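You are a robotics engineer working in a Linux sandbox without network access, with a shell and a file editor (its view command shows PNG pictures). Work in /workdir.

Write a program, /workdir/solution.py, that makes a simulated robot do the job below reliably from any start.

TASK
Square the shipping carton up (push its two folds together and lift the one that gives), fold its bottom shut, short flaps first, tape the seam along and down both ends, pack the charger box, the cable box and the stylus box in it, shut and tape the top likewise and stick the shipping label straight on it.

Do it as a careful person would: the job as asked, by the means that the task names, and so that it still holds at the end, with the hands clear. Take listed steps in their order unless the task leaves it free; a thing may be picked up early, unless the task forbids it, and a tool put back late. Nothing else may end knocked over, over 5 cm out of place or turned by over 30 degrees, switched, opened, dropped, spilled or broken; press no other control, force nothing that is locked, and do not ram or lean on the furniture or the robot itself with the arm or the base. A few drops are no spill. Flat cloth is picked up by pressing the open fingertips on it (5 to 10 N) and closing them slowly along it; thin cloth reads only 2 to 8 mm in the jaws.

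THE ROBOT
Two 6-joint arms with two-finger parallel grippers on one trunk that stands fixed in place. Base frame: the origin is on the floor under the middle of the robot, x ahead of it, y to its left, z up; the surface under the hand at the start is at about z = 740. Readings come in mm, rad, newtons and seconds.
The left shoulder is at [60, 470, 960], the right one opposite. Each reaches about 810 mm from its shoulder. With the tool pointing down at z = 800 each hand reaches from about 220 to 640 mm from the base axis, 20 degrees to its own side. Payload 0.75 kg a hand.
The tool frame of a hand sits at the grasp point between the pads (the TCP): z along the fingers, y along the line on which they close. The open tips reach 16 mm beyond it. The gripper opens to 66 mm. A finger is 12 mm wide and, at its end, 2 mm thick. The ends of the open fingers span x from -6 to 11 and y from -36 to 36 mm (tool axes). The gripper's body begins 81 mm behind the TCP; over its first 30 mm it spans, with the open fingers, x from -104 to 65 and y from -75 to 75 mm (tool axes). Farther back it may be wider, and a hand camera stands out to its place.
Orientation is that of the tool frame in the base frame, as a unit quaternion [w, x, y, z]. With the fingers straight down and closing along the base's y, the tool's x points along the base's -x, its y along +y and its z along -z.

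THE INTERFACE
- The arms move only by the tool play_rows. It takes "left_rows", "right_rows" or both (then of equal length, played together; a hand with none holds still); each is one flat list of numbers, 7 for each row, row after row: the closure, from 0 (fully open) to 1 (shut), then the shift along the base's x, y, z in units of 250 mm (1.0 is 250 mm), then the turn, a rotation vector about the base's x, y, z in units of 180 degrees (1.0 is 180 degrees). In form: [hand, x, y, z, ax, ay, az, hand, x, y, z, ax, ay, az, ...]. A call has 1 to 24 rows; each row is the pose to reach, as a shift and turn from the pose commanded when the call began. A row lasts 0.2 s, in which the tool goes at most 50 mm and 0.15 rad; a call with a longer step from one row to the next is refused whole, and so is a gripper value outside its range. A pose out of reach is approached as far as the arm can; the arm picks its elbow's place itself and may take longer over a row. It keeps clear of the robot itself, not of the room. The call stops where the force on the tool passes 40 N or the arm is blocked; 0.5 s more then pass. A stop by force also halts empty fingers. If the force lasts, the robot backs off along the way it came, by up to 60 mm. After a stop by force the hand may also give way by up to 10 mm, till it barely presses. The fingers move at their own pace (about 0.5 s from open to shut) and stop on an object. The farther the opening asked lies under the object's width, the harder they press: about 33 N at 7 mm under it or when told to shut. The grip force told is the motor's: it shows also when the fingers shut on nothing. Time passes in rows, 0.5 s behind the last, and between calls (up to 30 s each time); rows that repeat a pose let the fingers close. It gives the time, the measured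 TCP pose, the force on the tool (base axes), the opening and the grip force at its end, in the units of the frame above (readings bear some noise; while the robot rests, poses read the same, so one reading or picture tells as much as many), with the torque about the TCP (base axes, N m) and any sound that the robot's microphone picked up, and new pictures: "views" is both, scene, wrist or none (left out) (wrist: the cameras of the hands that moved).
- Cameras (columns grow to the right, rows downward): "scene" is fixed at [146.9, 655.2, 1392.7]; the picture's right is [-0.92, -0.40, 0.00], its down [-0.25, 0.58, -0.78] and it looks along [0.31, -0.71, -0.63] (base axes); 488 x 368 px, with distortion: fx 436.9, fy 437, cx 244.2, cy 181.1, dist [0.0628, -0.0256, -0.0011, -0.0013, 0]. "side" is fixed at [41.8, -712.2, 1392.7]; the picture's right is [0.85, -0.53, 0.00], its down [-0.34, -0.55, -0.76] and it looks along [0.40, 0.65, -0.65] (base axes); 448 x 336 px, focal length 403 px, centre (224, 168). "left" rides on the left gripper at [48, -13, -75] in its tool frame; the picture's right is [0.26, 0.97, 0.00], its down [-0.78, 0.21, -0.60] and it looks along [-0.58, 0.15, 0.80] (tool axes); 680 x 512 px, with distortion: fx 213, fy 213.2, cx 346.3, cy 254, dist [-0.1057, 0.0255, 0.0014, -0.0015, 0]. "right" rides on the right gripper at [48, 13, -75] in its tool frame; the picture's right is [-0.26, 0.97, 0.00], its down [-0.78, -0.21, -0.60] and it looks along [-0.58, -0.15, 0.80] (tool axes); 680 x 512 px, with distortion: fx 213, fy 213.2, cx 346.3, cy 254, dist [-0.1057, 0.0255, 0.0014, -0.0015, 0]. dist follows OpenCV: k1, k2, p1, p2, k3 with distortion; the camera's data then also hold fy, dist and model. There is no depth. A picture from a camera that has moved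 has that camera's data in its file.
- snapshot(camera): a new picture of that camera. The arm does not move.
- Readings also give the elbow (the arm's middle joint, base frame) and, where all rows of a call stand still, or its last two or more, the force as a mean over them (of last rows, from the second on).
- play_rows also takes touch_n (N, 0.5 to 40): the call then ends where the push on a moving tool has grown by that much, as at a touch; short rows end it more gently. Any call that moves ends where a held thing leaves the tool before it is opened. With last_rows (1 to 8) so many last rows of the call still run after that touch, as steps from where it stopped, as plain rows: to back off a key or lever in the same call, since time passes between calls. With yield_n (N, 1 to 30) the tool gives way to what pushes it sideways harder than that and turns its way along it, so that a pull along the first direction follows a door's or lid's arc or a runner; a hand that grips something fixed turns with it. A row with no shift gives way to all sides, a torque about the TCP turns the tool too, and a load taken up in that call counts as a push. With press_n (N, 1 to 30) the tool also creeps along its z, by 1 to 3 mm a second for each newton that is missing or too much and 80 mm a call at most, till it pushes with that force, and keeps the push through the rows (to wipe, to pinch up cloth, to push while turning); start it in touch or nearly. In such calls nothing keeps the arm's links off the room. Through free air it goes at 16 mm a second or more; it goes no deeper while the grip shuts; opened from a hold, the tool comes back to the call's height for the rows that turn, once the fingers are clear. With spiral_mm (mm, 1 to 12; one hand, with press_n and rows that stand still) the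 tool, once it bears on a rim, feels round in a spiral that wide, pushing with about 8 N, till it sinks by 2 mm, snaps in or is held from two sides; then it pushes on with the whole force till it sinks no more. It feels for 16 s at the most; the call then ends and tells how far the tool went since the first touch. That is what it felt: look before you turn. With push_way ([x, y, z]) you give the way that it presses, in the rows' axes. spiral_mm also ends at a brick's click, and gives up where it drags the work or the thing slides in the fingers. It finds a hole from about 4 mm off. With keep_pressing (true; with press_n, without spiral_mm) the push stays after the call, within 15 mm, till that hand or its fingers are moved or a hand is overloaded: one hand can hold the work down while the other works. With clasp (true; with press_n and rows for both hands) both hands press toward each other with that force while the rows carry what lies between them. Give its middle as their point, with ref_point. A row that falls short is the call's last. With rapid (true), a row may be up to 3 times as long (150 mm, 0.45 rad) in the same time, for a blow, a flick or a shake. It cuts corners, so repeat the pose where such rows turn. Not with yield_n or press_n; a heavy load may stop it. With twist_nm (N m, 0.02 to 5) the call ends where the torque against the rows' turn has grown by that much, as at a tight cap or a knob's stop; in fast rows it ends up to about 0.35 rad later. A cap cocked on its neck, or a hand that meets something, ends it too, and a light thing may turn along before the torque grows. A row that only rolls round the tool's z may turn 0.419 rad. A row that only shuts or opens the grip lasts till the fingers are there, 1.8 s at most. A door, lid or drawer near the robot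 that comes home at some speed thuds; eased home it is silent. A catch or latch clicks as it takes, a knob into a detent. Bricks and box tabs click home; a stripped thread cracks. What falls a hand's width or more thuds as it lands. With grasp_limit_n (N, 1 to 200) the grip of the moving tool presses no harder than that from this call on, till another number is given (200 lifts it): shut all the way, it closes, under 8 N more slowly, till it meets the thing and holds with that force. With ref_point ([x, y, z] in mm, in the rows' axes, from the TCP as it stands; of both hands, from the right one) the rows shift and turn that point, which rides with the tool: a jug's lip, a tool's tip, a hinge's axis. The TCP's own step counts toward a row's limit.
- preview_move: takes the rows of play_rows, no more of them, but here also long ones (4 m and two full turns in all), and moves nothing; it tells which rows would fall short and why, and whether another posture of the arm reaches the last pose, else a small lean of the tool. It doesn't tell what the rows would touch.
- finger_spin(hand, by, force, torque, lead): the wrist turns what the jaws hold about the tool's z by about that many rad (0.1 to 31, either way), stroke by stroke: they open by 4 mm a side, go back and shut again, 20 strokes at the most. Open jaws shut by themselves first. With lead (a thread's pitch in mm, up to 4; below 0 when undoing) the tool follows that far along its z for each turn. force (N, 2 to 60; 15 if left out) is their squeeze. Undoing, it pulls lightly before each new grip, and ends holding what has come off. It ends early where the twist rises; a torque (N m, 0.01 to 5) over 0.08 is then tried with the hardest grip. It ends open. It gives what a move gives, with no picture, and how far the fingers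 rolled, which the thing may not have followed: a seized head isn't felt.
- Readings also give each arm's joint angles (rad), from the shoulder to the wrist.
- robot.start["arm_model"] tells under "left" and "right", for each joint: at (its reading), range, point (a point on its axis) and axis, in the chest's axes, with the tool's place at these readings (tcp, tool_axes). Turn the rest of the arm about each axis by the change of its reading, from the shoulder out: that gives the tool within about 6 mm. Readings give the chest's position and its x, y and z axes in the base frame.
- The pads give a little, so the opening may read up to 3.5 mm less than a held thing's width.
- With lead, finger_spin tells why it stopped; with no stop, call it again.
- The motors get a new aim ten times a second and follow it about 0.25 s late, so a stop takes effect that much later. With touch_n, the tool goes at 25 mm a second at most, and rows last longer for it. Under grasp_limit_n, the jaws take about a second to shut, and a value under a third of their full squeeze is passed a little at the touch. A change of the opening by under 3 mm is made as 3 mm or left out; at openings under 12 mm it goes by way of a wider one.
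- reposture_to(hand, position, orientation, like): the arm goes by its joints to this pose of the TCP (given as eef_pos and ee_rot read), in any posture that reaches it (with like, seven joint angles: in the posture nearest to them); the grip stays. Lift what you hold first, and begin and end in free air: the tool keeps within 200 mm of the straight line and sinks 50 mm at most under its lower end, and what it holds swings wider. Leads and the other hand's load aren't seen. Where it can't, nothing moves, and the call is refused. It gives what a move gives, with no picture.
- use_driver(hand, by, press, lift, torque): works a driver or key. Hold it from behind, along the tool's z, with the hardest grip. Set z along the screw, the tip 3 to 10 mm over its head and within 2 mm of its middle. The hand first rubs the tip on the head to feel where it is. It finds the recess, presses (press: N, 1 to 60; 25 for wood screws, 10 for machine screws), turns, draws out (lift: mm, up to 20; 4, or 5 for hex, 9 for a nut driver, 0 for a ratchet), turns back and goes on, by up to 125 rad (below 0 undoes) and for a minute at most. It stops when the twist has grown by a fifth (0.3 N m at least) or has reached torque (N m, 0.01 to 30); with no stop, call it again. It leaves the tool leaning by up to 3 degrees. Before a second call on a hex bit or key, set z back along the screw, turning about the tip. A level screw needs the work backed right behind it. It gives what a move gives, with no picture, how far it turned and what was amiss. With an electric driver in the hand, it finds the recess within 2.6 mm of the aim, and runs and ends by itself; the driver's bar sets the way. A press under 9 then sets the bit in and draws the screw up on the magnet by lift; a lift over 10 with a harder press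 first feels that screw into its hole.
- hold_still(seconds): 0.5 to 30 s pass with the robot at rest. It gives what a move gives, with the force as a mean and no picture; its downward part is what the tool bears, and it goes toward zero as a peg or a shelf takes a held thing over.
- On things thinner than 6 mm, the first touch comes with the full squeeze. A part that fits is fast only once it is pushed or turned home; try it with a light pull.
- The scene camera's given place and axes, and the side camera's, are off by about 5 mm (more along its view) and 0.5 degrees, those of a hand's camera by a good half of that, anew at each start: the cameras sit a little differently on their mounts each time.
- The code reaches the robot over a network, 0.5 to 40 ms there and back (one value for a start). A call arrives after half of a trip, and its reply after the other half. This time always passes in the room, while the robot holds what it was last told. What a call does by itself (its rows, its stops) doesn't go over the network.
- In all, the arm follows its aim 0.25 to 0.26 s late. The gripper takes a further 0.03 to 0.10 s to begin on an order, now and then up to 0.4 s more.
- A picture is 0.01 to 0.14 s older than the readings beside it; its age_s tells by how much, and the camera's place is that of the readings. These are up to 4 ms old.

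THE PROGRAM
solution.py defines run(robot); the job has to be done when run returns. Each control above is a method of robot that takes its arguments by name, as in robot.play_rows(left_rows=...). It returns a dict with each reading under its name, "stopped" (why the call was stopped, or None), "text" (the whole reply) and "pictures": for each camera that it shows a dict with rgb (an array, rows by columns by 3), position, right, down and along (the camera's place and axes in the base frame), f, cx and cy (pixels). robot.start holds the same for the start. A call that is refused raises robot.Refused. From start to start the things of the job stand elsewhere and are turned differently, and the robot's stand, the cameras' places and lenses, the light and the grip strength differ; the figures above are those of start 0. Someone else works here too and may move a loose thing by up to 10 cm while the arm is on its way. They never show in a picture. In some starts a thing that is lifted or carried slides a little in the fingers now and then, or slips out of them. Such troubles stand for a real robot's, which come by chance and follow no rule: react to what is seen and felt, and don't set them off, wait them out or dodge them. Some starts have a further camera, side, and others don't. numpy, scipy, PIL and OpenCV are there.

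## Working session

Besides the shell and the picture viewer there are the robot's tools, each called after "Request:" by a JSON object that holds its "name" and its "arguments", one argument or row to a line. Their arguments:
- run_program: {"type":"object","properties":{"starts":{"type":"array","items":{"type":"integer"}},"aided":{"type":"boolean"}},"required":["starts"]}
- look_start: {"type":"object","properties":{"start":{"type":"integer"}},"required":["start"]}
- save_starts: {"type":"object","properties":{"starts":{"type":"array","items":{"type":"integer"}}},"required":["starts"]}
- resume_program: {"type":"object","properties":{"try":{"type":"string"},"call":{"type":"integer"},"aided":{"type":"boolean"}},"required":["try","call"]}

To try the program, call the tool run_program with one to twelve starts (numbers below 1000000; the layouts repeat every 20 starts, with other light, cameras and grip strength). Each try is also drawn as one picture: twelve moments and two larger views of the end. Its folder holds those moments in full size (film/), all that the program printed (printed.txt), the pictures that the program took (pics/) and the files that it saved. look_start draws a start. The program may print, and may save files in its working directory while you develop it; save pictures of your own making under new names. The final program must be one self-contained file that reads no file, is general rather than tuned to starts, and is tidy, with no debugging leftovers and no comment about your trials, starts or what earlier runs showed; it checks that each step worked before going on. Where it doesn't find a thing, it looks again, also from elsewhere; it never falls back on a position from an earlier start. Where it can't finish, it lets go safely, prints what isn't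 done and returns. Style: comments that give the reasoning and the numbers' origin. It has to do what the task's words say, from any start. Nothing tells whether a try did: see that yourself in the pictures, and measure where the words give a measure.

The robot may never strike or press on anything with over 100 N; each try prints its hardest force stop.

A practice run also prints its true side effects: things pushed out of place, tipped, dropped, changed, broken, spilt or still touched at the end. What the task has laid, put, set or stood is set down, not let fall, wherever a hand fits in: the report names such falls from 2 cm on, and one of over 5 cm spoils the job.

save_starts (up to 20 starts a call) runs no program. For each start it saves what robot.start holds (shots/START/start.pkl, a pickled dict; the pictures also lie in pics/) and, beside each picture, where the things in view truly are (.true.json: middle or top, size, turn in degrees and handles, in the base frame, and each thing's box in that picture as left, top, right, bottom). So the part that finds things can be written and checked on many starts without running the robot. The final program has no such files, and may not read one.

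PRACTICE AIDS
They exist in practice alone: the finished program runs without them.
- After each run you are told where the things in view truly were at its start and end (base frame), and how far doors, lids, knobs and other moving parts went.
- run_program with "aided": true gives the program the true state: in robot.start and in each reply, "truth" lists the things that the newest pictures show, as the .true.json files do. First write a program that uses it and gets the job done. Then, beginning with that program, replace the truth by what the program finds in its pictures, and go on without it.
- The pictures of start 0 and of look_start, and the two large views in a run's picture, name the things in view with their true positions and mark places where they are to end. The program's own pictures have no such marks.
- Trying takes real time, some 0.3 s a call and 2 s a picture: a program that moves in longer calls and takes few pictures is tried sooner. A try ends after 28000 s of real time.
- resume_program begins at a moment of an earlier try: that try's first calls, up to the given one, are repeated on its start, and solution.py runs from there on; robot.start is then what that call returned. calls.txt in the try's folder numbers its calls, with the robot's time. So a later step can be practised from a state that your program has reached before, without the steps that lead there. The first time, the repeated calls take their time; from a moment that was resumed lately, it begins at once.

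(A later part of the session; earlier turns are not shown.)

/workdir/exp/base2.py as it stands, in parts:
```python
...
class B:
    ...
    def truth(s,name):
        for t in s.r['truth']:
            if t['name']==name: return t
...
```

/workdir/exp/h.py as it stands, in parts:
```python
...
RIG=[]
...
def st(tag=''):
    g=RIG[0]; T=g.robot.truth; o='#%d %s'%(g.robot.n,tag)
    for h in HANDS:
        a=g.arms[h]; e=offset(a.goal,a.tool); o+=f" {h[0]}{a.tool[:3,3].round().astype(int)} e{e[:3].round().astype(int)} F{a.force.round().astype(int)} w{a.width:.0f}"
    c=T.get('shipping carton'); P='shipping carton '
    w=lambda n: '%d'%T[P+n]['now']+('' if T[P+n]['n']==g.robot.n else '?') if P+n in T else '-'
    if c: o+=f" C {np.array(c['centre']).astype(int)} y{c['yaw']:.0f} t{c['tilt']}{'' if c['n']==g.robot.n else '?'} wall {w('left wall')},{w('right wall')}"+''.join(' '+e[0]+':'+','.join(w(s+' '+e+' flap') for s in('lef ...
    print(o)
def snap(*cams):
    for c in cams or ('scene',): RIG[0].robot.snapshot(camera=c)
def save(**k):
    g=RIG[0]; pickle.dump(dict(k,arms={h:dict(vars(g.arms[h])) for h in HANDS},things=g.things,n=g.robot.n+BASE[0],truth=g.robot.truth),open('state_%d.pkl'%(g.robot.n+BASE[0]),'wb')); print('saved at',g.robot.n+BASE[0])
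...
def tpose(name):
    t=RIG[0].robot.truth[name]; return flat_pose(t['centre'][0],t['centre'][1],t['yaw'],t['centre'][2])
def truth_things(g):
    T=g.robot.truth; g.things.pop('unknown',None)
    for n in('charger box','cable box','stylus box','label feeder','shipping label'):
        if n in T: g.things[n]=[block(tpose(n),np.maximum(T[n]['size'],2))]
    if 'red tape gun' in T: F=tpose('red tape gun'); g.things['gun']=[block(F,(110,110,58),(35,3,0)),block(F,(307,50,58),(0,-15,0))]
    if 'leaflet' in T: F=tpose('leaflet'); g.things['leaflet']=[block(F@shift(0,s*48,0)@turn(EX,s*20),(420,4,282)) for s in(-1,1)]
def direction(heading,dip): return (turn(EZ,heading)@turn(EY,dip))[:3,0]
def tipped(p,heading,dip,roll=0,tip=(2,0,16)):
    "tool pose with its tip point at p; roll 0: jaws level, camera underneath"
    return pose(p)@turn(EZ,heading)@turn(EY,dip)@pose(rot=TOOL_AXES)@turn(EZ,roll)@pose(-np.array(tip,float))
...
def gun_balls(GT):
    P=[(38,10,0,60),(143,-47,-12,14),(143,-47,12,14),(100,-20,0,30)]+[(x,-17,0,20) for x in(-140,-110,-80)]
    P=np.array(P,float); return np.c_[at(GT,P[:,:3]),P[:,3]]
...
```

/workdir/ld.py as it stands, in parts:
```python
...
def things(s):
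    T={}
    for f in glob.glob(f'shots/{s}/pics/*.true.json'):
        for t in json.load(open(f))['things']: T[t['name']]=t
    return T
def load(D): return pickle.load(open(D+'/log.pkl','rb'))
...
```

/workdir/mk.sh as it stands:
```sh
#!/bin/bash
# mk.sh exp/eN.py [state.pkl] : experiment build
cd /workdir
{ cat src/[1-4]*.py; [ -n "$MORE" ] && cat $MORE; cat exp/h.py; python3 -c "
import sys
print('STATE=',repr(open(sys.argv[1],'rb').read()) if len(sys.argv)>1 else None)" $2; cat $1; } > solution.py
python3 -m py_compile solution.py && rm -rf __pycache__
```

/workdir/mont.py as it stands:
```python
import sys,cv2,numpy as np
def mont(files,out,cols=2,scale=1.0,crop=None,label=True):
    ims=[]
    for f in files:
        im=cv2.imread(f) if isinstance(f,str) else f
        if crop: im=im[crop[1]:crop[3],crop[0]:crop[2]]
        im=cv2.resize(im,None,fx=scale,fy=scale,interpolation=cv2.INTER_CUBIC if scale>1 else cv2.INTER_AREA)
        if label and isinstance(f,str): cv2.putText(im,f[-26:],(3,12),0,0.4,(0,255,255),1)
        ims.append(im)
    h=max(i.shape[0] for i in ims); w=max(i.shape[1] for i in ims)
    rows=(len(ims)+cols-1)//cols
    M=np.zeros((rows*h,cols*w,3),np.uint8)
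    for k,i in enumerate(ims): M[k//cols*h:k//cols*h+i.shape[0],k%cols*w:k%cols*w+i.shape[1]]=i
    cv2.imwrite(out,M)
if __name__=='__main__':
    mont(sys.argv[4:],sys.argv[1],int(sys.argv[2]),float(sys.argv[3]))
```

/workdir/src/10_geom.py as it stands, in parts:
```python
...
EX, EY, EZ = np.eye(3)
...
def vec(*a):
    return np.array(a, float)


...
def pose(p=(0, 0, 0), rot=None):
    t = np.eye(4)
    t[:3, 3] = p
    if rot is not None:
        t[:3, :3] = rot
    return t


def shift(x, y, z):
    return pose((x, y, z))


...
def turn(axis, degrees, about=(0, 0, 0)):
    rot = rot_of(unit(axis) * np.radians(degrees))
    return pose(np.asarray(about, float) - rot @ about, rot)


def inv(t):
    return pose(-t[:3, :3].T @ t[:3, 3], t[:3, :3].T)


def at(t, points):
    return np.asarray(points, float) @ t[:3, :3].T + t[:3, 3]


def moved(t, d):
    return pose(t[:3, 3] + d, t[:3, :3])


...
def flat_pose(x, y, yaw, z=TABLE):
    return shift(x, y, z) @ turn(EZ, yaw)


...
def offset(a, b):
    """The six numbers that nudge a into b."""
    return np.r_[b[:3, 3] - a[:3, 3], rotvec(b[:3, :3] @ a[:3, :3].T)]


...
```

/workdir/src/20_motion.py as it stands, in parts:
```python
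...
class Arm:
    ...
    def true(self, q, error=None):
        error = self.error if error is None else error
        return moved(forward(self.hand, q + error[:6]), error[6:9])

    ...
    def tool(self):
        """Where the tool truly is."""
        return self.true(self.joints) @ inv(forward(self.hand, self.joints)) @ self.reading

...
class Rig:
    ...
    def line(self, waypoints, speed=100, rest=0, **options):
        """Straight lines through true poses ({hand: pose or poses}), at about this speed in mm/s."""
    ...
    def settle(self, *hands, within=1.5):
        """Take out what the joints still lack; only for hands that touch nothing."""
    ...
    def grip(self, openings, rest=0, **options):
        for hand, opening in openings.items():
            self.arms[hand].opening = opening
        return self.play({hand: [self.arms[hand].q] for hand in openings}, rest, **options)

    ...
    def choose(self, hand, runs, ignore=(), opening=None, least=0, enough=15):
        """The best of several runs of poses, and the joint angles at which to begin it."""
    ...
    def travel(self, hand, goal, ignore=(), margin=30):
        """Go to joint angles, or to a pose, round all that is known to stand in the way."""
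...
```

View /workdir/start0/pics/000_scene.png

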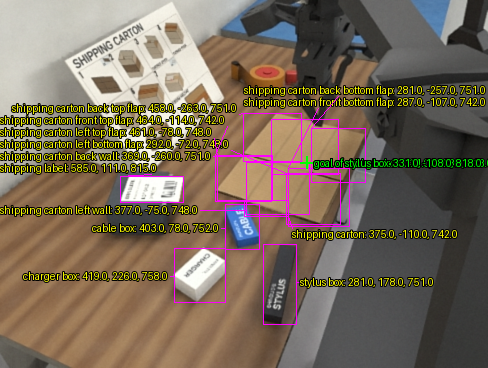

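```bash
cd /workdir && cat runs/019_start14/out.txt; ls runs/018_start14 runs/018_start14/pics runs/019_start14/pics runs/019_start14; python3 -c "
import json,glob
for t in json.load(open(glob.glob('shots/14/pics/*side.true.json')[0] if glob.glob('shots/14/pics/*side.true.json') else glob.glob('shots/14/pics/*scene.true.json')[0]))['things']: print({k:v for k,v in t.items() if k!='box'})
"
```

```text
   choose right 1 1 gap 96 [-0.1  0.   2.3 -0.1  0.8 -0.3]
#9 at l[260 292 846] e[10 -8 12] F[ 2 -2 -6] w66 r[ 341 -516  762] e[0 1 0] F[ -2   1 -10] w50 C [424 -91 742] y-92 t0 wall 2,2? b:0,0?,0,0 t:0,0?,0?,0
      gun {'centre': [381.0, -495.0, 769.0], 'yaw': 9.0, 'tilt': 0, 'foot_top_z': [740.0, 798.0], 'handles': [[292.0, -527.0, 769.0]], 'n': 10}
#11 grip l[260 292 847] e[10 -8 13] F[ 2 -2 -6] w66 r[ 341 -517  762] e[0 0 0] F[-1 -1 -5] w22 C [424 -91 742] y-92 t0 wall 2,2? b:0,0,0,0 t:0,0?,0?,0
24.1
      gun {'centre': [381.0, -493.0, 769.0], 'yaw': 9.0, 'tilt': 0, 'foot_top_z': [740.0, 799.0], 'handles': [[291.0, -525.0, 770.0]], 'n': 12}
#13 lift l[260 292 847] e[10 -8 13] F[ 2 -2 -5] w66 r[ 341 -516  861] e[ 0  1 -1] F[  0   0 -14] w22 C [424 -91 742] y-92 t0 wall 2,2 b:0,0,0,0 t:0?,0?,0?,0
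      gun {'centre': [383.0, -493.0, 841.0], 'yaw': 9.0, 'tilt': 31, 'foot_top_z': [736.0, 946.0], 'handles': [[306.0, -522.0, 889.0]], 'n': 14}
#15 down1 l[260 292 847] e[10 -8 13] F[ 3 -1 -5] w66 r[ 343 -516  862] e[2 1 1] F[ 3 -1 -2] w22 C [424 -91 742] y-92 t0 wall 2,2 b:0,0,0,0 t:0?,0?,0?,0
#16 down10 l[260 292 847] e[10 -8 13] F[ 3 -2 -5] w66 r[ 342 -516  855] e[1 1 3] F[0 1 6] w22 C [424 -91 742] y-92 t0 wall 2,2 b:0,0,0,0 t:0?,0?,0?,0
   choose right 1 1 gap 29 [ 0.8 -0.   2.6 -2.4  1.2 -0.5]
#18 over l[261 291 848] e[11 -9 14] F[ 2 -2 -4] w66 r[ 423 -323 1010] e[ 0  1 -1] F[ 3  2 -2] w22 C [424 -91 742] y-92 t0 wall 2?,2 b:0,0,0,0 t:0?,0?,0,0
      gun {'centre': [443.0, -342.0, 963.0], 'yaw': -1.0, 'tilt': 122, 'foot_top_z': [817.0, 1110.0], 'handles': [[393.0, -324.0, 1042.0]], 'n': 20}
saved at 88
runs/018_start14:
calls.txt
film
film.png
log.pkl
out.txt
pics
printed.txt
solution.py
views.pkl

runs/018_start14/pics:
092_scene.json
092_scene.png
094_right.json
094_right.png
096_right.json
096_right.png
098_right.json
098_right.png
101_right.json
101_right.png
104_right.json
104_right.png
107_right.json
107_right.png

runs/019_start14:
calls.txt
film
film.png
log.pkl
out.txt
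pics
printed.txt
solution.py
state_88.pkl

runs/019_start14/pics:
092_scene.json
092_scene.png
103_right.json
103_right.png
105_right.json
105_right.png
107_right.json
107_right.png
113_right.json
113_right.png
114_scene.json
114_scene.png
{'name': 'shipping carton', 'centre': [424.0, -91.0, 742.0], 'size': [220.0, 101.0, 4.0], 'yaw': -92.0, 'tilt': 0, 'foot_top_z': [740.0, 743.0]}
{'name': 'charger box', 'centre': [356.0, 84.0, 758.0], 'size': [80.0, 52.0, 36.0], 'yaw': 37.0, 'tilt': 0, 'foot_top_z': [740.0, 776.0]}
{'name': 'shipping carton inside', 'top': [380.0, -89.0, 818.0], 'size': [208.0, 138.0], 'yaw': -92.0}
{'name': 'cable box', 'centre': [357.0, 255.0, 752.0], 'size': [96.0, 45.0, 24.0], 'yaw': 98.0, 'tilt': 0, 'foot_top_z': [740.0, 764.0]}
{'name': 'stylus box', 'centre': [258.0, 123.0, 751.0], 'size': [160.0, 32.0, 22.0], 'yaw': -97.0, 'tilt': 0, 'foot_top_z': [740.0, 762.0]}
{'name': 'shipping label', 'centre': [526.0, 179.0, 815.0], 'size': [76.0, 114.0, 0.0], 'yaw': -107.0, 'tilt': 0, 'foot_top_z': [814.0, 816.0]}
{'name': 'shipping carton left bottom flap', 'centre': [341.0, -53.0, 748.0], 'handles': [[310.0, -76.0, 749.0]], 'moves': 'turns', 'axis': [-0.04, -1.0, 0.03], 'pivot': [379.0, -54.0, 748.0], 'now': 0.0, 'shut_open': [90.0, 0.0]}
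{'name': 'shipping carton front bottom flap', 'centre': [335.0, -88.0, 742.0], 'handles': [[307.0, -51.0, 742.0]], 'moves': 'turns', 'axis': [0.04, 1.0, 0.0], 'pivot': [374.0, -89.0, 742.0], 'now': 0.0, 'shut_open': [90.0, 0.0]}
{'name': 'shipping carton left wall', 'centre': [426.0, -56.0, 748.0], 'moves': 'turns', 'axis': [-1.0, 0.04, 0.0], 'pivot': [423.0, -131.0, 749.0], 'now': 2.0, 'shut_open': [90.0, 0.0]}
{'name': 'label feeder', 'centre': [551.0, 172.0, 777.0], 'size': [120.0, 118.0, 75.0], 'yaw': -107.0, 'tilt': 0, 'foot_top_z': [740.0, 815.0]}
{'name': 'shipping carton back bottom flap', 'centre': [330.0, -238.0, 751.0], 'handles': [[299.0, -272.0, 751.0]], 'moves': 'turns', 'axis': [-0.04, -1.0, 0.0], 'pivot': [368.0, -239.0, 751.0], 'now': 0.0, 'shut_open': [90.0, 0.0]}
{'name': 'shipping carton back wall', 'centre': [419.0, -241.0, 751.0], 'moves': 'turns', 'axis': [-1.0, 0.04, 0.0], 'pivot': [415.0, -351.0, 749.0], 'now': 178.0, 'shut_open': [90.0, 0.0]}
{'name': 'shipping carton left top flap', 'centre': [510.0, -59.0, 748.0], 'handles': [[540.0, -60.0, 748.0]], 'moves': 'turns', 'axis': [0.04, 1.0, -0.03], 'pivot': [472.0, -58.0, 748.0], 'now': 0.0, 'shut_open': [90.0, 0.0]}
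{'name': 'shipping carton front top flap', 'centre': [513.0, -94.0, 742.0], 'handles': [[543.0, -95.0, 742.0]], 'moves': 'turns', 'axis': [-0.04, -1.0, 0.0], 'pivot': [475.0, -93.0, 742.0], 'now': 0.0, 'shut_open': [90.0, 0.0]}
{'name': 'shipping carton back top flap', 'centre': [508.0, -244.0, 751.0], 'handles': [[537.0, -245.0, 751.0]], 'moves': 'turns', 'axis': [0.04, 1.0, 0.0], 'pivot': [469.0, -243.0, 751.0], 'now': 0.0, 'shut_open': [90.0, 0.0]}
{'name': 'leaflet', 'centre': [704.0, -155.0, 873.0], 'size': [420.0, 193.0, 265.0], 'yaw': -108.0, 'tilt': 0, 'foot_top_z': [740.0, 1005.0]}
```

```bash
cd /workdir && python3 mont.py v/a.png 3 0.7 $(ls runs/018_start14/pics/*.png | sort | tail -7 | head -6)
```

```text
(no output)
```

View /workdir/v/a.png

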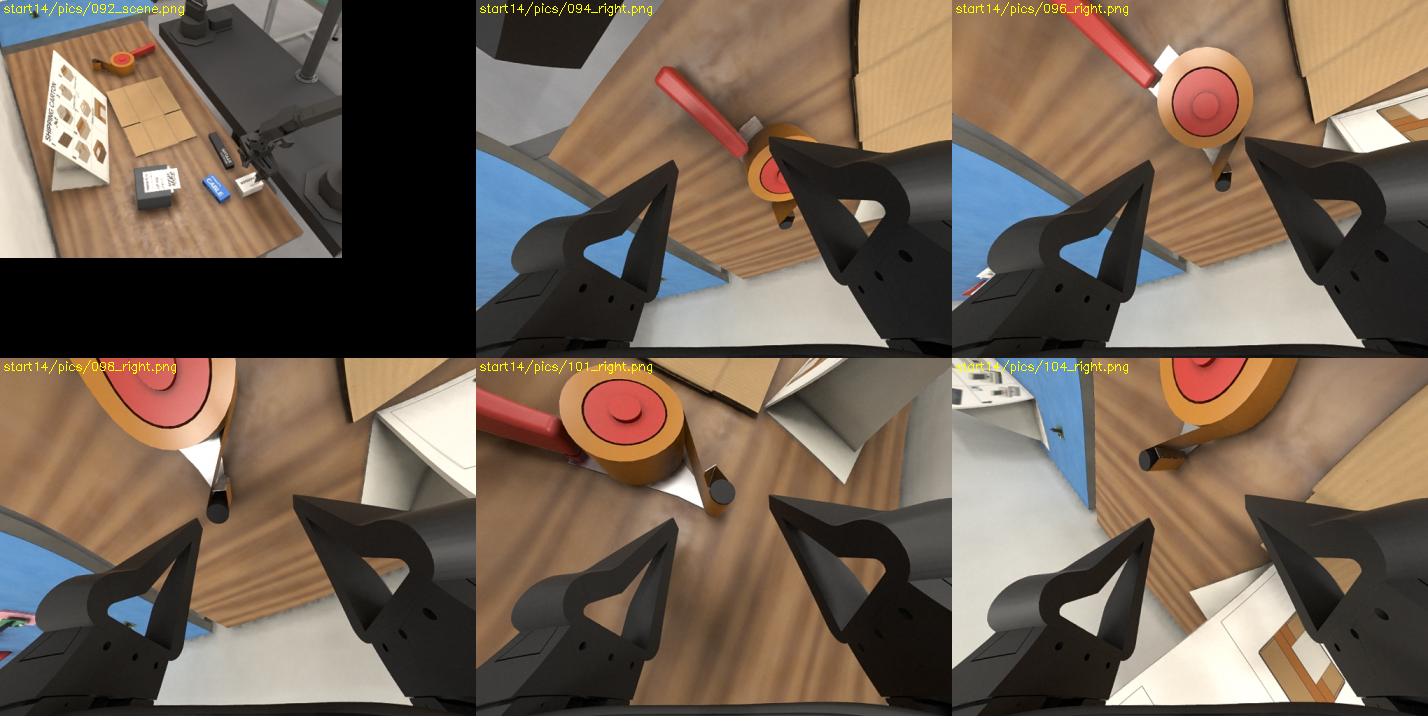

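```bash
cd /workdir && cat >> exp/h.py <<'EOF'
def gun_tilt():
    t=RIG[0].robot.truth['red tape gun']; a=RIG[0].arms['right']; c=np.array(t['centre']); h=np.array(t['handles'][0]); T=inv(a.tool)
    c,h=at(T,c),at(T,h); d=c-h
    print('      gun tilt',t['tilt'],'foot',t['foot_top_z'][0],'handle in tool',h.round(),'centre',c.round(),'alpha %.0f'%np.degrees(np.arctan2(-d[0],d[2])),'' if t['n']==RIG[0].robot.n else 'OLD')
EOF
cat > exp/e9.py <<'EOF'
def main(g,S):
    truth_things(g); F=tpose('red tape gun')@shift(0,2,0); flat=S['flat']; a=g.arms['right']
    xg=-105
    G=F@tipped((xg,-17.5,-4),0,80,0,(2,0,0))
    g.grip({'right':50},grasp_limit_n=200)
    run,q=g.choose('right',[[moved(G,(0,0,80)),G]],ignore=['gun','table'],least=-10)
    g.travel('right',q); g.settle('right'); g.line({'right':G}); g.settle('right'); st('at'); snap('right'); gun_tilt()
    g.grip({'right':0}); st('grip'); print(g.reply['right_finger_force']); snap('scene'); gun_tilt()
    del g.things['gun']
    def P(t): return pose(at(F@turn(EY,t,(150,0,-29)),(xg,-17.5,-4)))@pose(-at(F,(xg,-17.5,-4)))@G
    for t in(15,30,45,60,70):
        g.line({'right':[P(t-7),P(t)]}); st(t); gun_tilt()
    T=moved(P(70),(0,0,40)); g.line({'right':T}); st('up'); snap('right','scene'); gun_tilt()
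    T=moved(T,(-30,0,0))
    for t in(20,40,60,80):
        g.line({'right':turn(F[:3,1],-t,T[:3,3])@T}); st(t); gun_tilt()
    snap('right','scene')
EOF
./mk.sh exp/e9.py runs/011_start14/state_68.pkl
```

```text
(no output)
```

Request:
{"name": "resume_program", "arguments": {
  "try": "011_start14",
  "call": 68,
  "aided": true
}}

```text
start 14: the program ran to its end; ended at 169 s after 25 calls; force stops 0; side effects: ship gun is still touched; picture: runs/020_start14/film.png
truly, at the start (base frame, mm): shipping carton middle [424.0, -91.0, 742.0], turned -92.0 degrees; charger box middle [356.0, 84.0, 758.0], turned 37.0 degrees; shipping carton inside top [380.0, -89.0, 818.0], turned -92.0 degrees; cable box middle [357.0, 255.0, 752.0], turned 98.0 degrees; stylus box middle [258.0, 123.0, 751.0], turned -97.0 degrees; shipping label middle [526.0, 179.0, 815.0], turned -107.0 degrees; shipping carton left bottom flap middle [341.0, -53.0, 748.0], turned to 0.0 degrees (shut 90.0, open 0.0); shipping carton front bottom flap middle [335.0, -88.0, 742.0], turned to 0.0 degrees (shut 90.0, open 0.0); shipping carton left wall middle [426.0, -56.0, 748.0], turned to 2.0 degrees (shut 90.0, open 0.0); label feeder middle [551.0, 172.0, 777.0], turned -107.0 degrees; shipping carton back bottom flap middle [330.0, -238.0, 751.0], turned to 0.0 degrees (shut 90.0, open 0.0); shipping carton back wall middle [419.0, -241.0, 751.0], turned to 178.0 degrees (shut 90.0, open 0.0); shipping carton left top flap middle [510.0, -59.0, 748.0], turned to 0.0 degrees (shut 90.0, open 0.0); shipping carton front top flap middle [513.0, -94.0, 742.0], turned to 0.0 degrees (shut 90.0, open 0.0); shipping carton back top flap middle [508.0, -244.0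, 751.0], turned to 0.0 degrees (shut 90.0, open 0.0); leaflet middle [704.0, -155.0, 873.0], turned -108.0 degrees
truly, at the end (base frame, mm): shipping carton middle [424.0, -91.0, 742.0], turned -92.0 degrees; charger box middle [253.0, 292.0, 758.0], turned -1.0 degrees; shipping carton inside top [380.0, -89.0, 818.0], turned -92.0 degrees; cable box middle [357.0, 255.0, 752.0], turned 98.0 degrees; stylus box middle [258.0, 123.0, 751.0], turned -97.0 degrees; shipping label middle [526.0, 179.0, 815.0], turned -107.0 degrees; red tape gun middle [487.0, -473.0, 927.0], turned 9.0 degrees; label feeder middle [551.0, 172.0, 777.0], turned -107.0 degrees; shipping carton left bottom flap middle [341.0, -53.0, 748.0], turned to 0.0 degrees (shut 90.0, open 0.0); shipping carton back wall middle [419.0, -241.0, 751.0], turned to 178.0 degrees (shut 90.0, open 0.0); shipping carton back top flap middle [508.0, -244.0, 751.0], turned to 0.0 degrees (shut 90.0, open 0.0); shipping carton back bottom flap middle [330.0, -238.0, 751.0], turned to 0.0 degrees (shut 90.0, open 0.0); shipping carton left wall middle [426.0, -56.0, 748.0], turned to 2.0 degrees (shut 90.0, open 0.0); shipping carton front bottom flap middle [335.0, -88.0, 742.0], turned to 0.0 degrees (shut 90.0, open 0.0); shipping carton left top flap middle [510.0, -59.0, 748.0], turned to 0.0 degrees (shut 90.0, open 0.0)
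truly, parts that move: shipping carton left bottom flap turns from 90 (shut) to 0 (open) degrees: 0 at the start, 0 to 0 on the way, 0 at the end; shipping carton front bottom flap turns from 90 (shut) to 0 (open) degrees: 0 at the start, 0 to 0 on the way, 0 at the end; shipping carton left wall turns from 90 (shut) to 0 (open) degrees: 2 at the start, 2 to 2 on the way, 2 at the end; shipping carton back bottom flap turns from 90 (shut) to 0 (open) degrees: 0 at the start, 0 to 0 on the way, 0 at the end; shipping carton back wall turns from 90 (shut) to 0 (open) degrees: 178 at the start, 178 to 178 on the way, 178 at the end; shipping carton left top flap turns from 90 (shut) to 0 (open) degrees: 0 at the start, 0 to 0 on the way, 0 at the end; shipping carton front top flap turns from 90 (shut) to 0 (open) degrees: 0 at the start, 0 to 0 on the way, 0 at the end; shipping carton back top flap turns from 90 (shut) to 0 (open) degrees: 0 at the start, 0 to 0 on the way, 0 at the end
```

```bash
cd /workdir && ./o | cut -c1-8,40-130 >/dev/null; ./o | sed 's/ l\[.*w66 r/ r/; s/ C \[.*//'; ./pv 6 3 0.7
```

```text
runs/020_start14
   choose right 1 1 gap 23 [-0.3 -0.2  2.6  0.1  0.6 -0.6]
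#8 at r[ 283 -526  765] e[1 0 0] F[ 0  3 -6] w50
      gun tilt 0 foot 740.0 handle in tool [-10.  -3.  -2.] centre [-101.   14.   14.] alpha 80 
#10 grip r[ 284 -527  765] e[2 0 0] F[2 1 0] w22
24.2
      gun tilt 0 foot 740.0 handle in tool [-10.   0.  -2.] centre [-101.   17.   15.] alpha 79 
#12 15 r[ 299 -526  833] e[ 2 -2  2] F[ -1  -2 -14] w22
      gun tilt 16 foot 738.0 handle in tool [-12.  -1.   3.] centre [-97.  16.  45.] alpha 64 
#13 30 r[ 330 -518  892] e[2 1 3] F[  2  -2 -12] w22
      gun tilt 31 foot 736.0 handle in tool [-14.  -1.   7.] centre [-83.  15.  69.] alpha 48 
#14 45 r[ 374 -511  942] e[2 1 4] F[-11   0  -5] w22
      gun tilt 46 foot 734.0 handle in tool [-14.  -2.  12.] centre [-66.  16.  90.] alpha 33 
#15 60 r[ 431 -501  978] e[2 2 4] F[-13   0  -5] w22
      gun tilt 61 foot 734.0 handle in tool [-14.  -3.  16.] centre [-42.  15. 105.] alpha 17 
#16 70 r[ 474 -494  992] e[3 2 4] F[-14   0  -8] w22
      gun tilt 69 foot 735.0 handle in tool [-13.  -2.  18.] centre [-29.  15. 111.] alpha 9 
#17 up r[ 474 -493 1028] e[ 3  3 -1] F[  3  -1 -10] w22
      gun tilt 85 foot 759.0 handle in tool [-11.  -3.  22.] centre [ -3.  15. 115.] alpha -5 
#20 20 r[ 444 -495 1030] e[3 2 1] F[14 -1 -1] w22
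      gun tilt 79 foot 764.0 handle in tool [-7. -3. 25.] centre [ 24.  15. 113.] alpha -19 
#21 40 r[ 443 -496 1030] e[3 0 2] F[14 -2 -2] w22
      gun tilt 74 foot 770.0 handle in tool [-4. -3. 26.] centre [ 48.  14. 104.] alpha -34 
#22 60 r[ 441 -496 1029] e[0 0 1] F[0 1 3] w22
      gun tilt 76 foot 768.0 handle in tool [ 5. -3. 28.] centre [82. 14. 80.] alpha -56 
#23 80 r[ 442 -495 1029] e[1 2 1] F[1 1 5] w22
      gun tilt 76 foot 771.0 handle in tool [11. -2. 26.] centre [101.  15.  49.] alpha -76 
```

View /workdir/v/a.png

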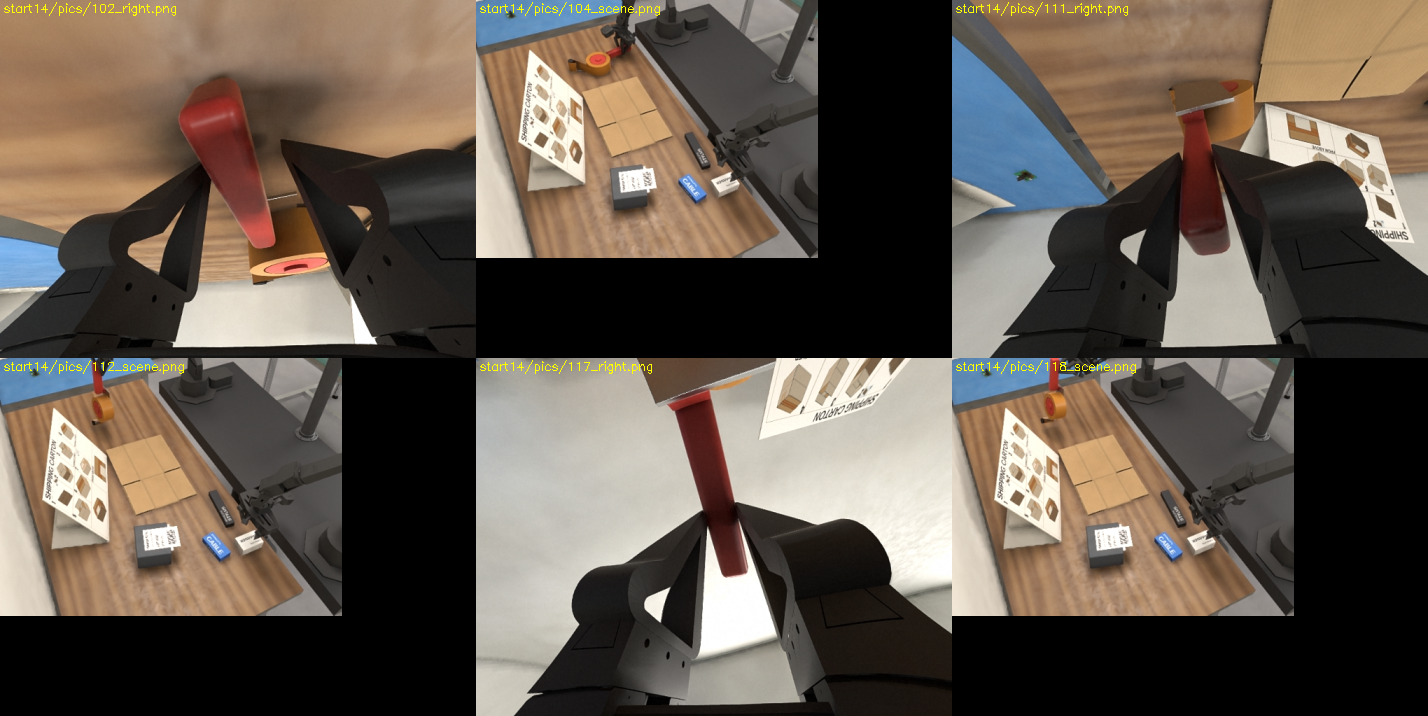

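```bash
cd /workdir
cat >> exp/h.py <<'EOF'
def gun_in_tool():
    t=RIG[0].robot.truth['red tape gun']; T=inv(RIG[0].arms['right'].tool)
    c,h=at(T,t['centre']),at(T,t['handles'][0]); d=c-h; al=np.degrees(np.arctan2(-d[0],d[2]))
    R=(turn(EY,-al)@pose(rot=np.array([[0,0,1],[0,1,0],[-1,0,0.]]).T*0+np.column_stack([EZ,EY,-EX])))[:3,:3]
    return pose((c+h-R@(-93.5,-17.5,0))/2,R)
def sr(tag=''):
    g=RIG[0]; a=g.arms['right']; e=offset(a.goal,a.tool); print(f"#{g.robot.n} {tag} r{a.tool[:3,3].round().astype(int)} e{e[:3].round().astype(int)} {np.degrees(e[3:]).round()} F{a.force.round().astype(int)} w{a.width:.1f}")
def pick_gun(g):
    F=tpose('red tape gun')@shift(0,2,0); a=g.arms['right']; P0=vec(-73,-17.5,0)
    G=F@tipped(P0,0,90,0,(2,0,12))
    g.grip({'right':50},grasp_limit_n=200)
    run,q=g.choose('right',[[moved(G,(0,0,80)),G]],ignore=['gun','table'],least=-10)
    g.travel('right',q); g.settle('right'); g.line({'right':G}); g.settle('right')
    g.grip({'right':0}); del g.things['gun']
    def P(t): return pose(at(F@turn(EY,t,(150,0,-29)),P0)-at(F,P0))@G
    g.line({'right':[P(t) for t in range(10,81,10)]+[moved(P(80),(0,0,50))]}); snap('scene'); gun_tilt()
    return F
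EOF
cat > exp/e10.py <<'EOF'
def main(g,S):
    truth_things(g); a=g.arms['right']; F=pick_gun(g); GT=gun_in_tool(); print(GT); a.load=gun_balls(GT)
    def U(p,phi,hd=-20): # roller centre at p; travel toward -y turned by hd; phi: handle leads
        return pose(p)@turn(EZ,hd)@turn(EX,phi)@pose(rot=np.column_stack([-EZ,EY,EX]))@shift(-143,47,0)@inv(GT)
    p0=vec(440,-360,752); d=direction(-110,0)
    runs=[[tipped((400,-370,770),hd,dip,r,(20,0,dd))] for hd in(-45,-55,-65) for dip in(25,35) for r in(0,180,90,-90) for dd in(110,150,190)]
    run,q=g.choose('left',runs,least=8); g.travel('left',q)
    g.line({'right':[moved(a.goal,(0,0,20)),U(p0+(0,0,40),0)]}); g.settle('right'); sr('over'); snap('left'); gun_tilt(); GT=gun_in_tool()
    g.line({'right':U(p0+(0,0,10),0)}); g.settle('right'); sr('10'); save(GT=GT,F=F)
    g.line({'right':U(p0+(0,0,-4),0)},speed=30); sr('press'); snap('left'); gun_tilt()
    for s in(20,50,100): g.line({'right':U(p0+(0,0,-4)+d*s,0)},speed=50); sr(s); gun_tilt()
    snap('left'); p1=p0+d*100; save(GT=GT,F=F)
    g.line({'right':U(p1+(0,0,30)+d*30,0)},speed=50); sr('lift'); snap('left'); gun_tilt()
    for phi in(30,50,70): g.line({'right':U(p1+(0,0,30)+d*30,phi)},speed=100); sr(phi); snap('left'); gun_tilt()
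    g.line({'right':U(p1+(0,0,30)+d*60,70)},speed=100); sr('pull'); snap('left','scene'); print(g.robot.truth.keys())
EOF
./mk.sh exp/e10.py runs/011_start14/state_68.pkl
```

```text
(no output)
```

Request:
{"name": "resume_program", "arguments": {
  "try": "011_start14",
  "call": 68,
  "aided": true
}}

```text
start 14: the program ran to its end; ended at 186 s after 39 calls; force stops 0; side effects: ship gun is still touched; picture: runs/021_start14/film.png
truly, at the start (base frame, mm): shipping carton middle [424.0, -91.0, 742.0], turned -92.0 degrees; charger box middle [356.0, 84.0, 758.0], turned 37.0 degrees; shipping carton inside top [380.0, -89.0, 818.0], turned -92.0 degrees; cable box middle [357.0, 255.0, 752.0], turned 98.0 degrees; stylus box middle [258.0, 123.0, 751.0], turned -97.0 degrees; shipping label middle [526.0, 179.0, 815.0], turned -107.0 degrees; shipping carton left bottom flap middle [341.0, -53.0, 748.0], turned to 0.0 degrees (shut 90.0, open 0.0); shipping carton front bottom flap middle [335.0, -88.0, 742.0], turned to 0.0 degrees (shut 90.0, open 0.0); shipping carton left wall middle [426.0, -56.0, 748.0], turned to 2.0 degrees (shut 90.0, open 0.0); label feeder middle [551.0, 172.0, 777.0], turned -107.0 degrees; shipping carton back bottom flap middle [330.0, -238.0, 751.0], turned to 0.0 degrees (shut 90.0, open 0.0); shipping carton back wall middle [419.0, -241.0, 751.0], turned to 178.0 degrees (shut 90.0, open 0.0); shipping carton left top flap middle [510.0, -59.0, 748.0], turned to 0.0 degrees (shut 90.0, open 0.0); shipping carton front top flap middle [513.0, -94.0, 742.0], turned to 0.0 degrees (shut 90.0, open 0.0); shipping carton back top flap middle [508.0, -244.0, 751.0], turned to 0.0 degrees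 (shut 90.0, open 0.0); leaflet middle [704.0, -155.0, 873.0], turned -108.0 degrees
truly, at the end (base frame, mm): shipping carton middle [423.0, -88.0, 742.0], turned -92.0 degrees; charger box middle [253.0, 292.0, 758.0], turned -1.0 degrees; shipping carton inside top [379.0, -87.0, 818.0], turned -92.0 degrees; cable box middle [357.0, 255.0, 752.0], turned 98.0 degrees; stylus box middle [258.0, 123.0, 751.0], turned -97.0 degrees; shipping label middle [526.0, 179.0, 815.0], turned -107.0 degrees; shipping carton back bottom flap middle [330.0, -235.0, 751.0], turned to 0.0 degrees (shut 90.0, open 0.0); red tape gun middle [341.0, -622.0, 876.0], turned 70.0 degrees; shipping carton back wall middle [419.0, -238.0, 751.0], turned to 178.0 degrees (shut 90.0, open 0.0); shipping carton front bottom flap middle [334.0, -85.0, 742.0], turned to -0.0 degrees (shut 90.0, open 0.0); shipping carton left bottom flap middle [339.0, -50.0, 748.0], turned to 0.0 degrees (shut 90.0, open 0.0); shipping carton back top flap middle [508.0, -240.0, 751.0], turned to 0.0 degrees (shut 90.0, open 0.0); shipping carton left wall middle [424.0, -53.0, 748.0], turned to 2.0 degrees (shut 90.0, open 0.0); shipping carton front top flap middle [512.0, -90.0, 742.0], turned to -0.0 degrees (shut 90.0, open 0.0); shipping carton left top flap middle [509.0, -55.0, 748.0], turned to 0.0 degrees (shut 90.0, open 0.0); leaflet middle [704.0, -155.0, 873.0], turned -108.0 degrees
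truly, parts that move: shipping carton left bottom flap turns from 90 (shut) to 0 (open) degrees: 0 at the start, 0 to 0 on the way, 0 at the end; shipping carton front bottom flap turns from 90 (shut) to 0 (open) degrees: 0 at the start, 0 to 0 on the way, -0 at the end; shipping carton left wall turns from 90 (shut) to 0 (open) degrees: 2 at the start, 2 to 2 on the way, 2 at the end; shipping carton back bottom flap turns from 90 (shut) to 0 (open) degrees: 0 at the start, 0 to 0 on the way, 0 at the end; shipping carton back wall turns from 90 (shut) to 0 (open) degrees: 178 at the start, 178 to 178 on the way, 178 at the end; shipping carton left top flap turns from 90 (shut) to 0 (open) degrees: 0 at the start, 0 to 0 on the way, 0 at the end; shipping carton front top flap turns from 90 (shut) to 0 (open) degrees: 0 at the start, 0 to 0 on the way, -0 at the end; shipping carton back top flap turns from 90 (shut) to 0 (open) degrees: 0 at the start, 0 to 0 on the way, 0 at the end
```

```bash
cd /workdir && ./o; ./pv 9 3 0.7
```

```text
runs/021_start14
   choose right 1 1 gap 72 [-0.2 -0.1  2.4 -0.1  0.8 -0.4]
      gun tilt 60 foot 806.0 handle in tool [14. -2. -3.] centre [-31.  14.  79.] alpha 29 
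[[ -0.5   0.   -0.9 -31.3]
 [  0.    1.    0.   14.5]
 [  0.9   0.   -0.5  78.8]
 [  0.    0.    0.    1. ]]
   choose left 72 6 gap 15 [ 1.3  1.1  0.9 -1.5  0.3 -1.5]
#17 over r[ 461 -333 1016] e[ 0  0 -3] [-0.  0. -0.] F[21  7  1] w21.8
      gun tilt 90 foot 778.0 handle in tool [12. -2. -4.] centre [-33.  16.  77.] alpha 29 
#22 10 r[ 458 -334  988] e[-1  0 -1] [-0.  0. -0.] F[  1   0 -12] w21.8
saved at 90
#23 press r[ 458 -334  977] e[-1  0  2] [-0. -0. -0.] F[16  3  9] w21.8
      gun tilt 90 foot 739.0 handle in tool [12. -1. -4.] centre [-33.  16.  78.] alpha 29 
#25 20 r[ 452 -351  978] e[0 2 2] [ 0. -0. -0.] F[21  6 -2] w21.8
      gun tilt 90 foot 739.0 handle in tool [12. -2. -4.] centre [-34.  16.  78.] alpha 29 
#26 50 r[ 441 -380  978] e[0 1 3] [ 0. -0. -0.] F[18  4 -1] w21.8
      gun tilt 90 foot 739.0 handle in tool [13. -1. -3.] centre [-34.  15.  78.] alpha 30 
#27 100 r[ 423 -426  978] e[-1  1  3] [ 0. -0. -0.] F[18  3 -1] w21.8
      gun tilt 90 foot 739.0 handle in tool [12. -2. -3.] centre [-34.  15.  79.] alpha 29 
saved at 96
#29 lift r[ 414 -454 1011] e[0 2 2] [ 0. -0. -0.] F[  2   1 -12] w21.8
      gun tilt 90 foot 772.0 handle in tool [12. -1. -4.] centre [-34.  15.  78.] alpha 29 
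#31 30 r[ 372 -564  998] e[-2  2  4] [-1. -0. -0.] F[-2  1 -2] w21.8
      gun tilt 90 foot 767.0 handle in tool [13. -3. -4.] centre [-32.  13.  79.] alpha 29 
#33 50 r[ 350 -628  956] e[-1  2  4] [-1.  0. -1.] F[-11  10  -4] w21.8
      gun tilt 90 foot 763.0 handle in tool [14. -3. -4.] centre [-32.  13.  78.] alpha 29 
#35 70 r[ 333 -674  893] e[-1  2  4] [-1.  0. -0.] F[-10  13  -1] w21.8
      gun tilt 90 foot 760.0 handle in tool [15. -4. -3.] centre [-31.  13.  79.] alpha 29 
#37 pull r[ 323 -703  894] e[-1  1  5] [-1.  0. -0.] F[-9 13 -1] w21.8
dict_keys(['shipping carton', 'charger box', 'shipping carton inside', 'cable box', 'stylus box', 'shipping label', 'label feeder', 'shipping carton left bottom flap', 'red tape gun', 'shipping carton back bottom flap', 'shipping carton left wall', 'shipping carton front bottom flap', 'shipping carton back wall', 'shipping carton left top flap', 'shipping carton back top flap', 'shipping carton front top flap', 'leaflet', 'shipping carton right bottom flap', 'shipping carton right wall', 'shipping carton right top flap'])
```

View /workdir/v/a.png

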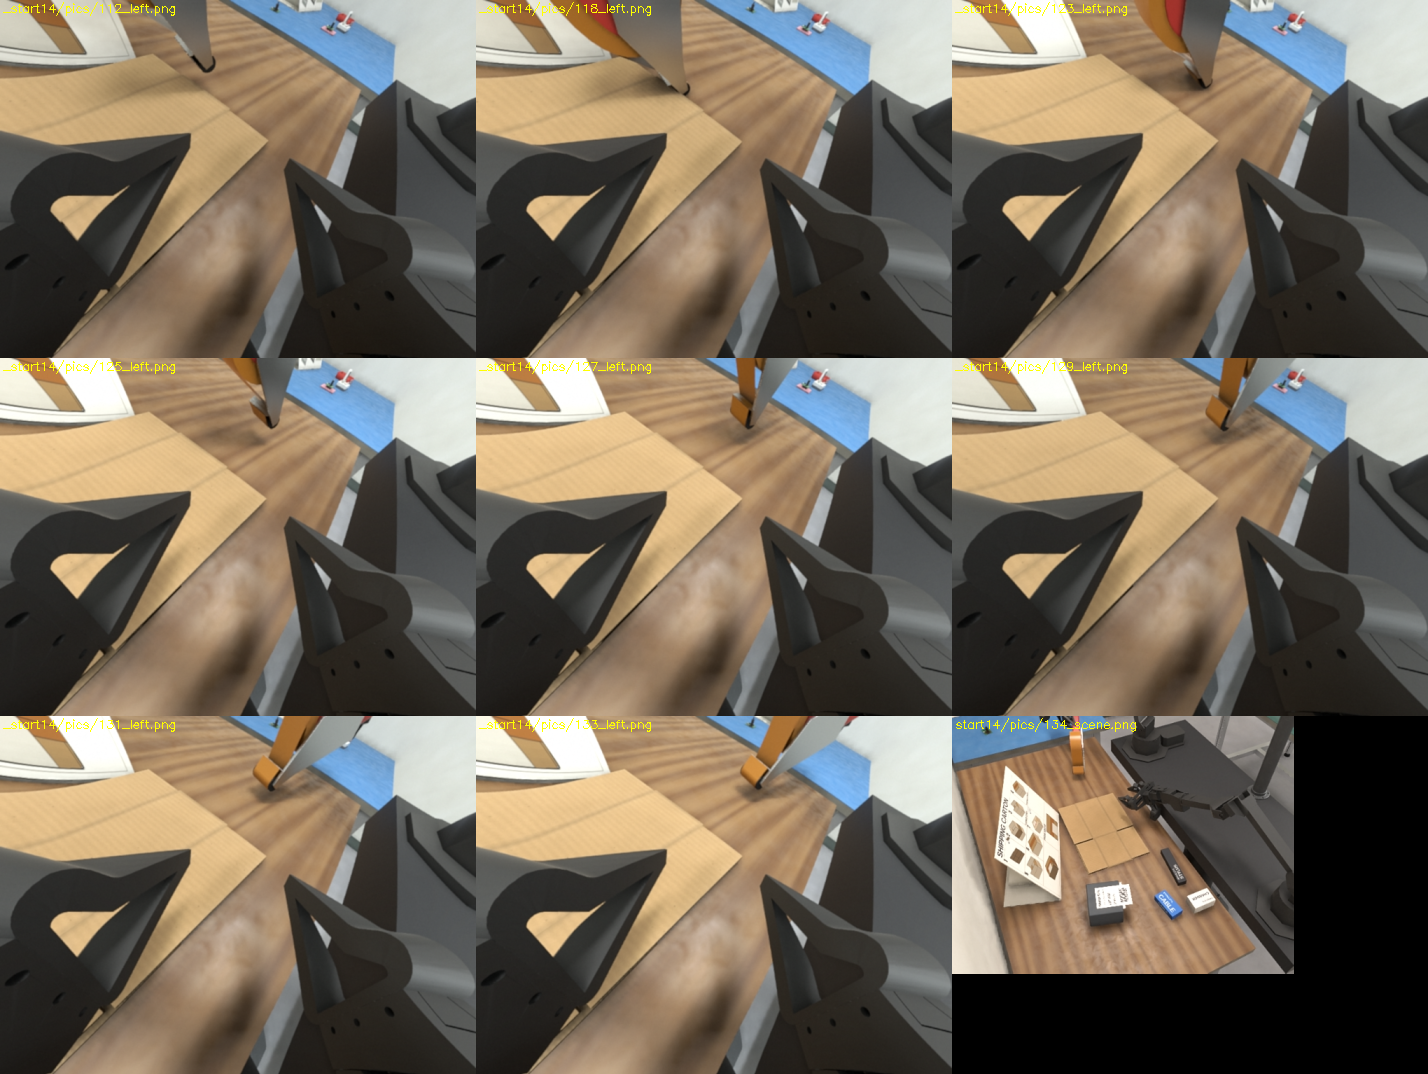

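```bash
cd /workdir && cat > exp/e11.py <<'EOF'
def main(g,S):
    a=g.arms['right']; GT=S['GT']; F=S['F']; flat=flat_pose(422.5,-166,-2)
    c=g.robot.truth['shipping carton']; flat=tpose('shipping carton')@turn(EZ,90)@shift(0,-75,-2); print(flat)
    def U(p,phi,hd=-2): return pose(p)@turn(EZ,hd)@turn(EX,phi)@pose(rot=np.column_stack([-EZ,EY,EX]))@shift(-143,47,0)@inv(GT)
    g.line({'right':moved(a.goal,(0,-30,50))})
    g.grip({'left':0})
    runs=[[moved(T,(0,0,60)),T] for T in[flat@tipped((-60,70,11),hd,dip,r) for hd in(-70,-80) for dip in(45,50) for r in(180,90,-90,150,-150)]]
    run,q=g.choose('left',runs,least=0); g.travel('left',q); g.settle('left'); g.line({'left':moved(run[1],(0,0,-6))}); st('hold')
    p0=at(flat,(0,-40,12.5+12)); d=-flat[:3,1]
    g.line({'right':[U(p0+(0,0,40),0),U(p0+(0,0,10),0)]}); g.settle('right'); sr('10'); save(GT=GT,F=F,flat=flat)
    g.line({'right':U(p0+(0,0,-6),0)},speed=30); sr('press'); snap('left'); gun_tilt()
    for s in(20,50,100): g.line({'right':U(p0+(0,0,-6)+d*s,0)},speed=50); sr(s); gun_tilt()
    snap('left'); p1=p0+d*100; save(GT=GT,F=F,flat=flat)
    g.line({'right':U(p1+(0,0,30)+d*30,0)},speed=50); sr('lift'); snap('left'); gun_tilt()
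    for phi in(30,70): g.line({'right':U(p1+(0,0,30)+d*30,phi)},speed=100); sr(phi); snap('left'); gun_tilt()
    snap('scene')
EOF
./mk.sh exp/e11.py runs/021_start14/state_90.pkl
```

```text
(no output)
```

Request:
{"name": "resume_program", "arguments": {
  "try": "021_start14",
  "call": 90,
  "aided": true
}}

```text
start 14: the program ran to its end; ended at 183 s after 5 calls; force stops 0; side effects: ship carton left bottom is still touched; ship gun is still touched; picture: runs/022_start14/film.png
truly, at the start (base frame, mm): shipping carton middle [424.0, -91.0, 742.0], turned -92.0 degrees; charger box middle [356.0, 84.0, 758.0], turned 37.0 degrees; shipping carton inside top [380.0, -89.0, 818.0], turned -92.0 degrees; cable box middle [357.0, 255.0, 752.0], turned 98.0 degrees; stylus box middle [258.0, 123.0, 751.0], turned -97.0 degrees; shipping label middle [526.0, 179.0, 815.0], turned -107.0 degrees; shipping carton left bottom flap middle [341.0, -53.0, 748.0], turned to 0.0 degrees (shut 90.0, open 0.0); shipping carton front bottom flap middle [335.0, -88.0, 742.0], turned to 0.0 degrees (shut 90.0, open 0.0); shipping carton left wall middle [426.0, -56.0, 748.0], turned to 2.0 degrees (shut 90.0, open 0.0); label feeder middle [551.0, 172.0, 777.0], turned -107.0 degrees; shipping carton back bottom flap middle [330.0, -238.0, 751.0], turned to 0.0 degrees (shut 90.0, open 0.0); shipping carton back wall middle [419.0, -241.0, 751.0], turned to 178.0 degrees (shut 90.0, open 0.0); shipping carton left top flap middle [510.0, -59.0, 748.0], turned to 0.0 degrees (shut 90.0, open 0.0); shipping carton front top flap middle [513.0, -94.0, 742.0], turned to 0.0 degrees (shut 90.0, open 0.0); shipping carton back top flap middle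 [508.0, -244.0, 751.0], turned to 0.0 degrees (shut 90.0, open 0.0); leaflet middle [704.0, -155.0, 873.0], turned -108.0 degrees
truly, at the end (base frame, mm): shipping carton middle [424.0, -91.0, 742.0], turned -92.0 degrees; charger box middle [253.0, 292.0, 758.0], turned -1.0 degrees; shipping carton inside top [380.0, -90.0, 818.0], turned -92.0 degrees; cable box middle [357.0, 255.0, 752.0], turned 98.0 degrees; stylus box middle [258.0, 123.0, 751.0], turned -97.0 degrees; shipping label middle [526.0, 179.0, 815.0], turned -107.0 degrees; shipping carton front bottom flap middle [335.0, -88.0, 742.0], turned to 0.0 degrees (shut 90.0, open 0.0); shipping carton left bottom flap middle [341.0, -53.0, 748.0], turned to 0.1 degrees (shut 90.0, open 0.0); shipping carton left wall middle [426.0, -56.0, 748.0], turned to 2.0 degrees (shut 90.0, open 0.0); red tape gun middle [457.0, -349.0, 960.0], turned 13.0 degrees; shipping carton back bottom flap middle [330.0, -238.0, 751.0], turned to 0.0 degrees (shut 90.0, open 0.0); shipping carton left top flap middle [510.0, -59.0, 748.0], turned to 0.0 degrees (shut 90.0, open 0.0); shipping carton front top flap middle [513.0, -94.0, 742.0], turned to 0.0 degrees (shut 90.0, open 0.0); shipping carton back wall middle [419.0, -241.0, 751.0], turned to 178.0 degrees (shut 90.0, open 0.0); shipping carton back top flap middle [508.0, -244.0, 751.0], turned to 0.0 degrees (shut 90.0, open 0.0); label feeder middle [551.0, 172.0, 777.0], turned -107.0 degrees
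truly, parts that move: shipping carton left bottom flap turns from 90 (shut) to 0 (open) degrees: 0 at the start, 0 to 0.1 on the way, 0.1 at the end; shipping carton front bottom flap turns from 90 (shut) to 0 (open) degrees: 0 at the start, 0 to 0 on the way, 0 at the end; shipping carton left wall turns from 90 (shut) to 0 (open) degrees: 2 at the start, 2 to 2 on the way, 2 at the end; shipping carton back bottom flap turns from 90 (shut) to 0 (open) degrees: 0 at the start, 0 to 0 on the way, 0 at the end; shipping carton back wall turns from 90 (shut) to 0 (open) degrees: 178 at the start, 178 to 178 on the way, 178 at the end; shipping carton left top flap turns from 90 (shut) to 0 (open) degrees: 0 at the start, 0 to 0 on the way, 0 at the end; shipping carton front top flap turns from 90 (shut) to 0 (open) degrees: 0 at the start, 0 to 0 on the way, 0 at the end; shipping carton back top flap turns from 90 (shut) to 0 (open) degrees: 0 at the start, 0 to 0 on the way, 0 at the end
EXC
```

```bash
cd /workdir && ./o; ./pv 6 3 0.7
```

```text
runs/022_start14
[[   1.     0.     0.   421.4]
 [  -0.     1.     0.  -166. ]
 [   0.     0.     1.   740. ]
 [   0.     0.     0.     1. ]]
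   choose left 20 20 gap 9 [ 1.   0.8  1.3  0.4  0.4 -2.2]
#5 hold l[358 -85 763] e[0 0 6] F[-6  7  7] w0 r[ 458 -366 1044] e[ 0 -3  5] F[ 6  2 -7] w22 C [424 -91 742] y-92 t0 wall 2,2? b:0,0?,0,0 t:0,0?,0,0
Traceback (most recent call last):
  File "solution.py", line 758, in run
    try: main(g,S)
         ~~~~^^^^^
  File "solution.py", line 821, in main
    g.line({'right':[U(p0+(0,0,40),0),U(p0+(0,0,10),0)]}); g.settle('right'); sr('10'); save(GT=GT,F=F,flat=flat)
    ~~~~~~^^^^^^^^^^^^^^^^^^^^^^^^^^^^^^^^^^^^^^^^^^^^^^^
  File "solution.py", line 381, in line
    raise Failed("a move lies out of the arm's reach")
<run_path>.Failed: a move lies out of the arm's reachls: cannot access 'runs/022_start14/pics/*.png': No such file or directory
Traceback (most recent call last):
  File "/workdir/mont.py", line 16, in <module>
    mont(sys.argv[4:],sys.argv[1],int(sys.argv[2]),float(sys.argv[3]))
    ~~~~^^^^^^^^^^^^^^^^^^^^^^^^^^^^^^^^^^^^^^^^^^^^^^^^^^^^^^^^^^^^^^
  File "/workdir/mont.py", line 10, in mont
    h=max(i.shape[0] for i in ims); w=max(i.shape[1] for i in ims)
ValueError: max() iterable argument is empty
```

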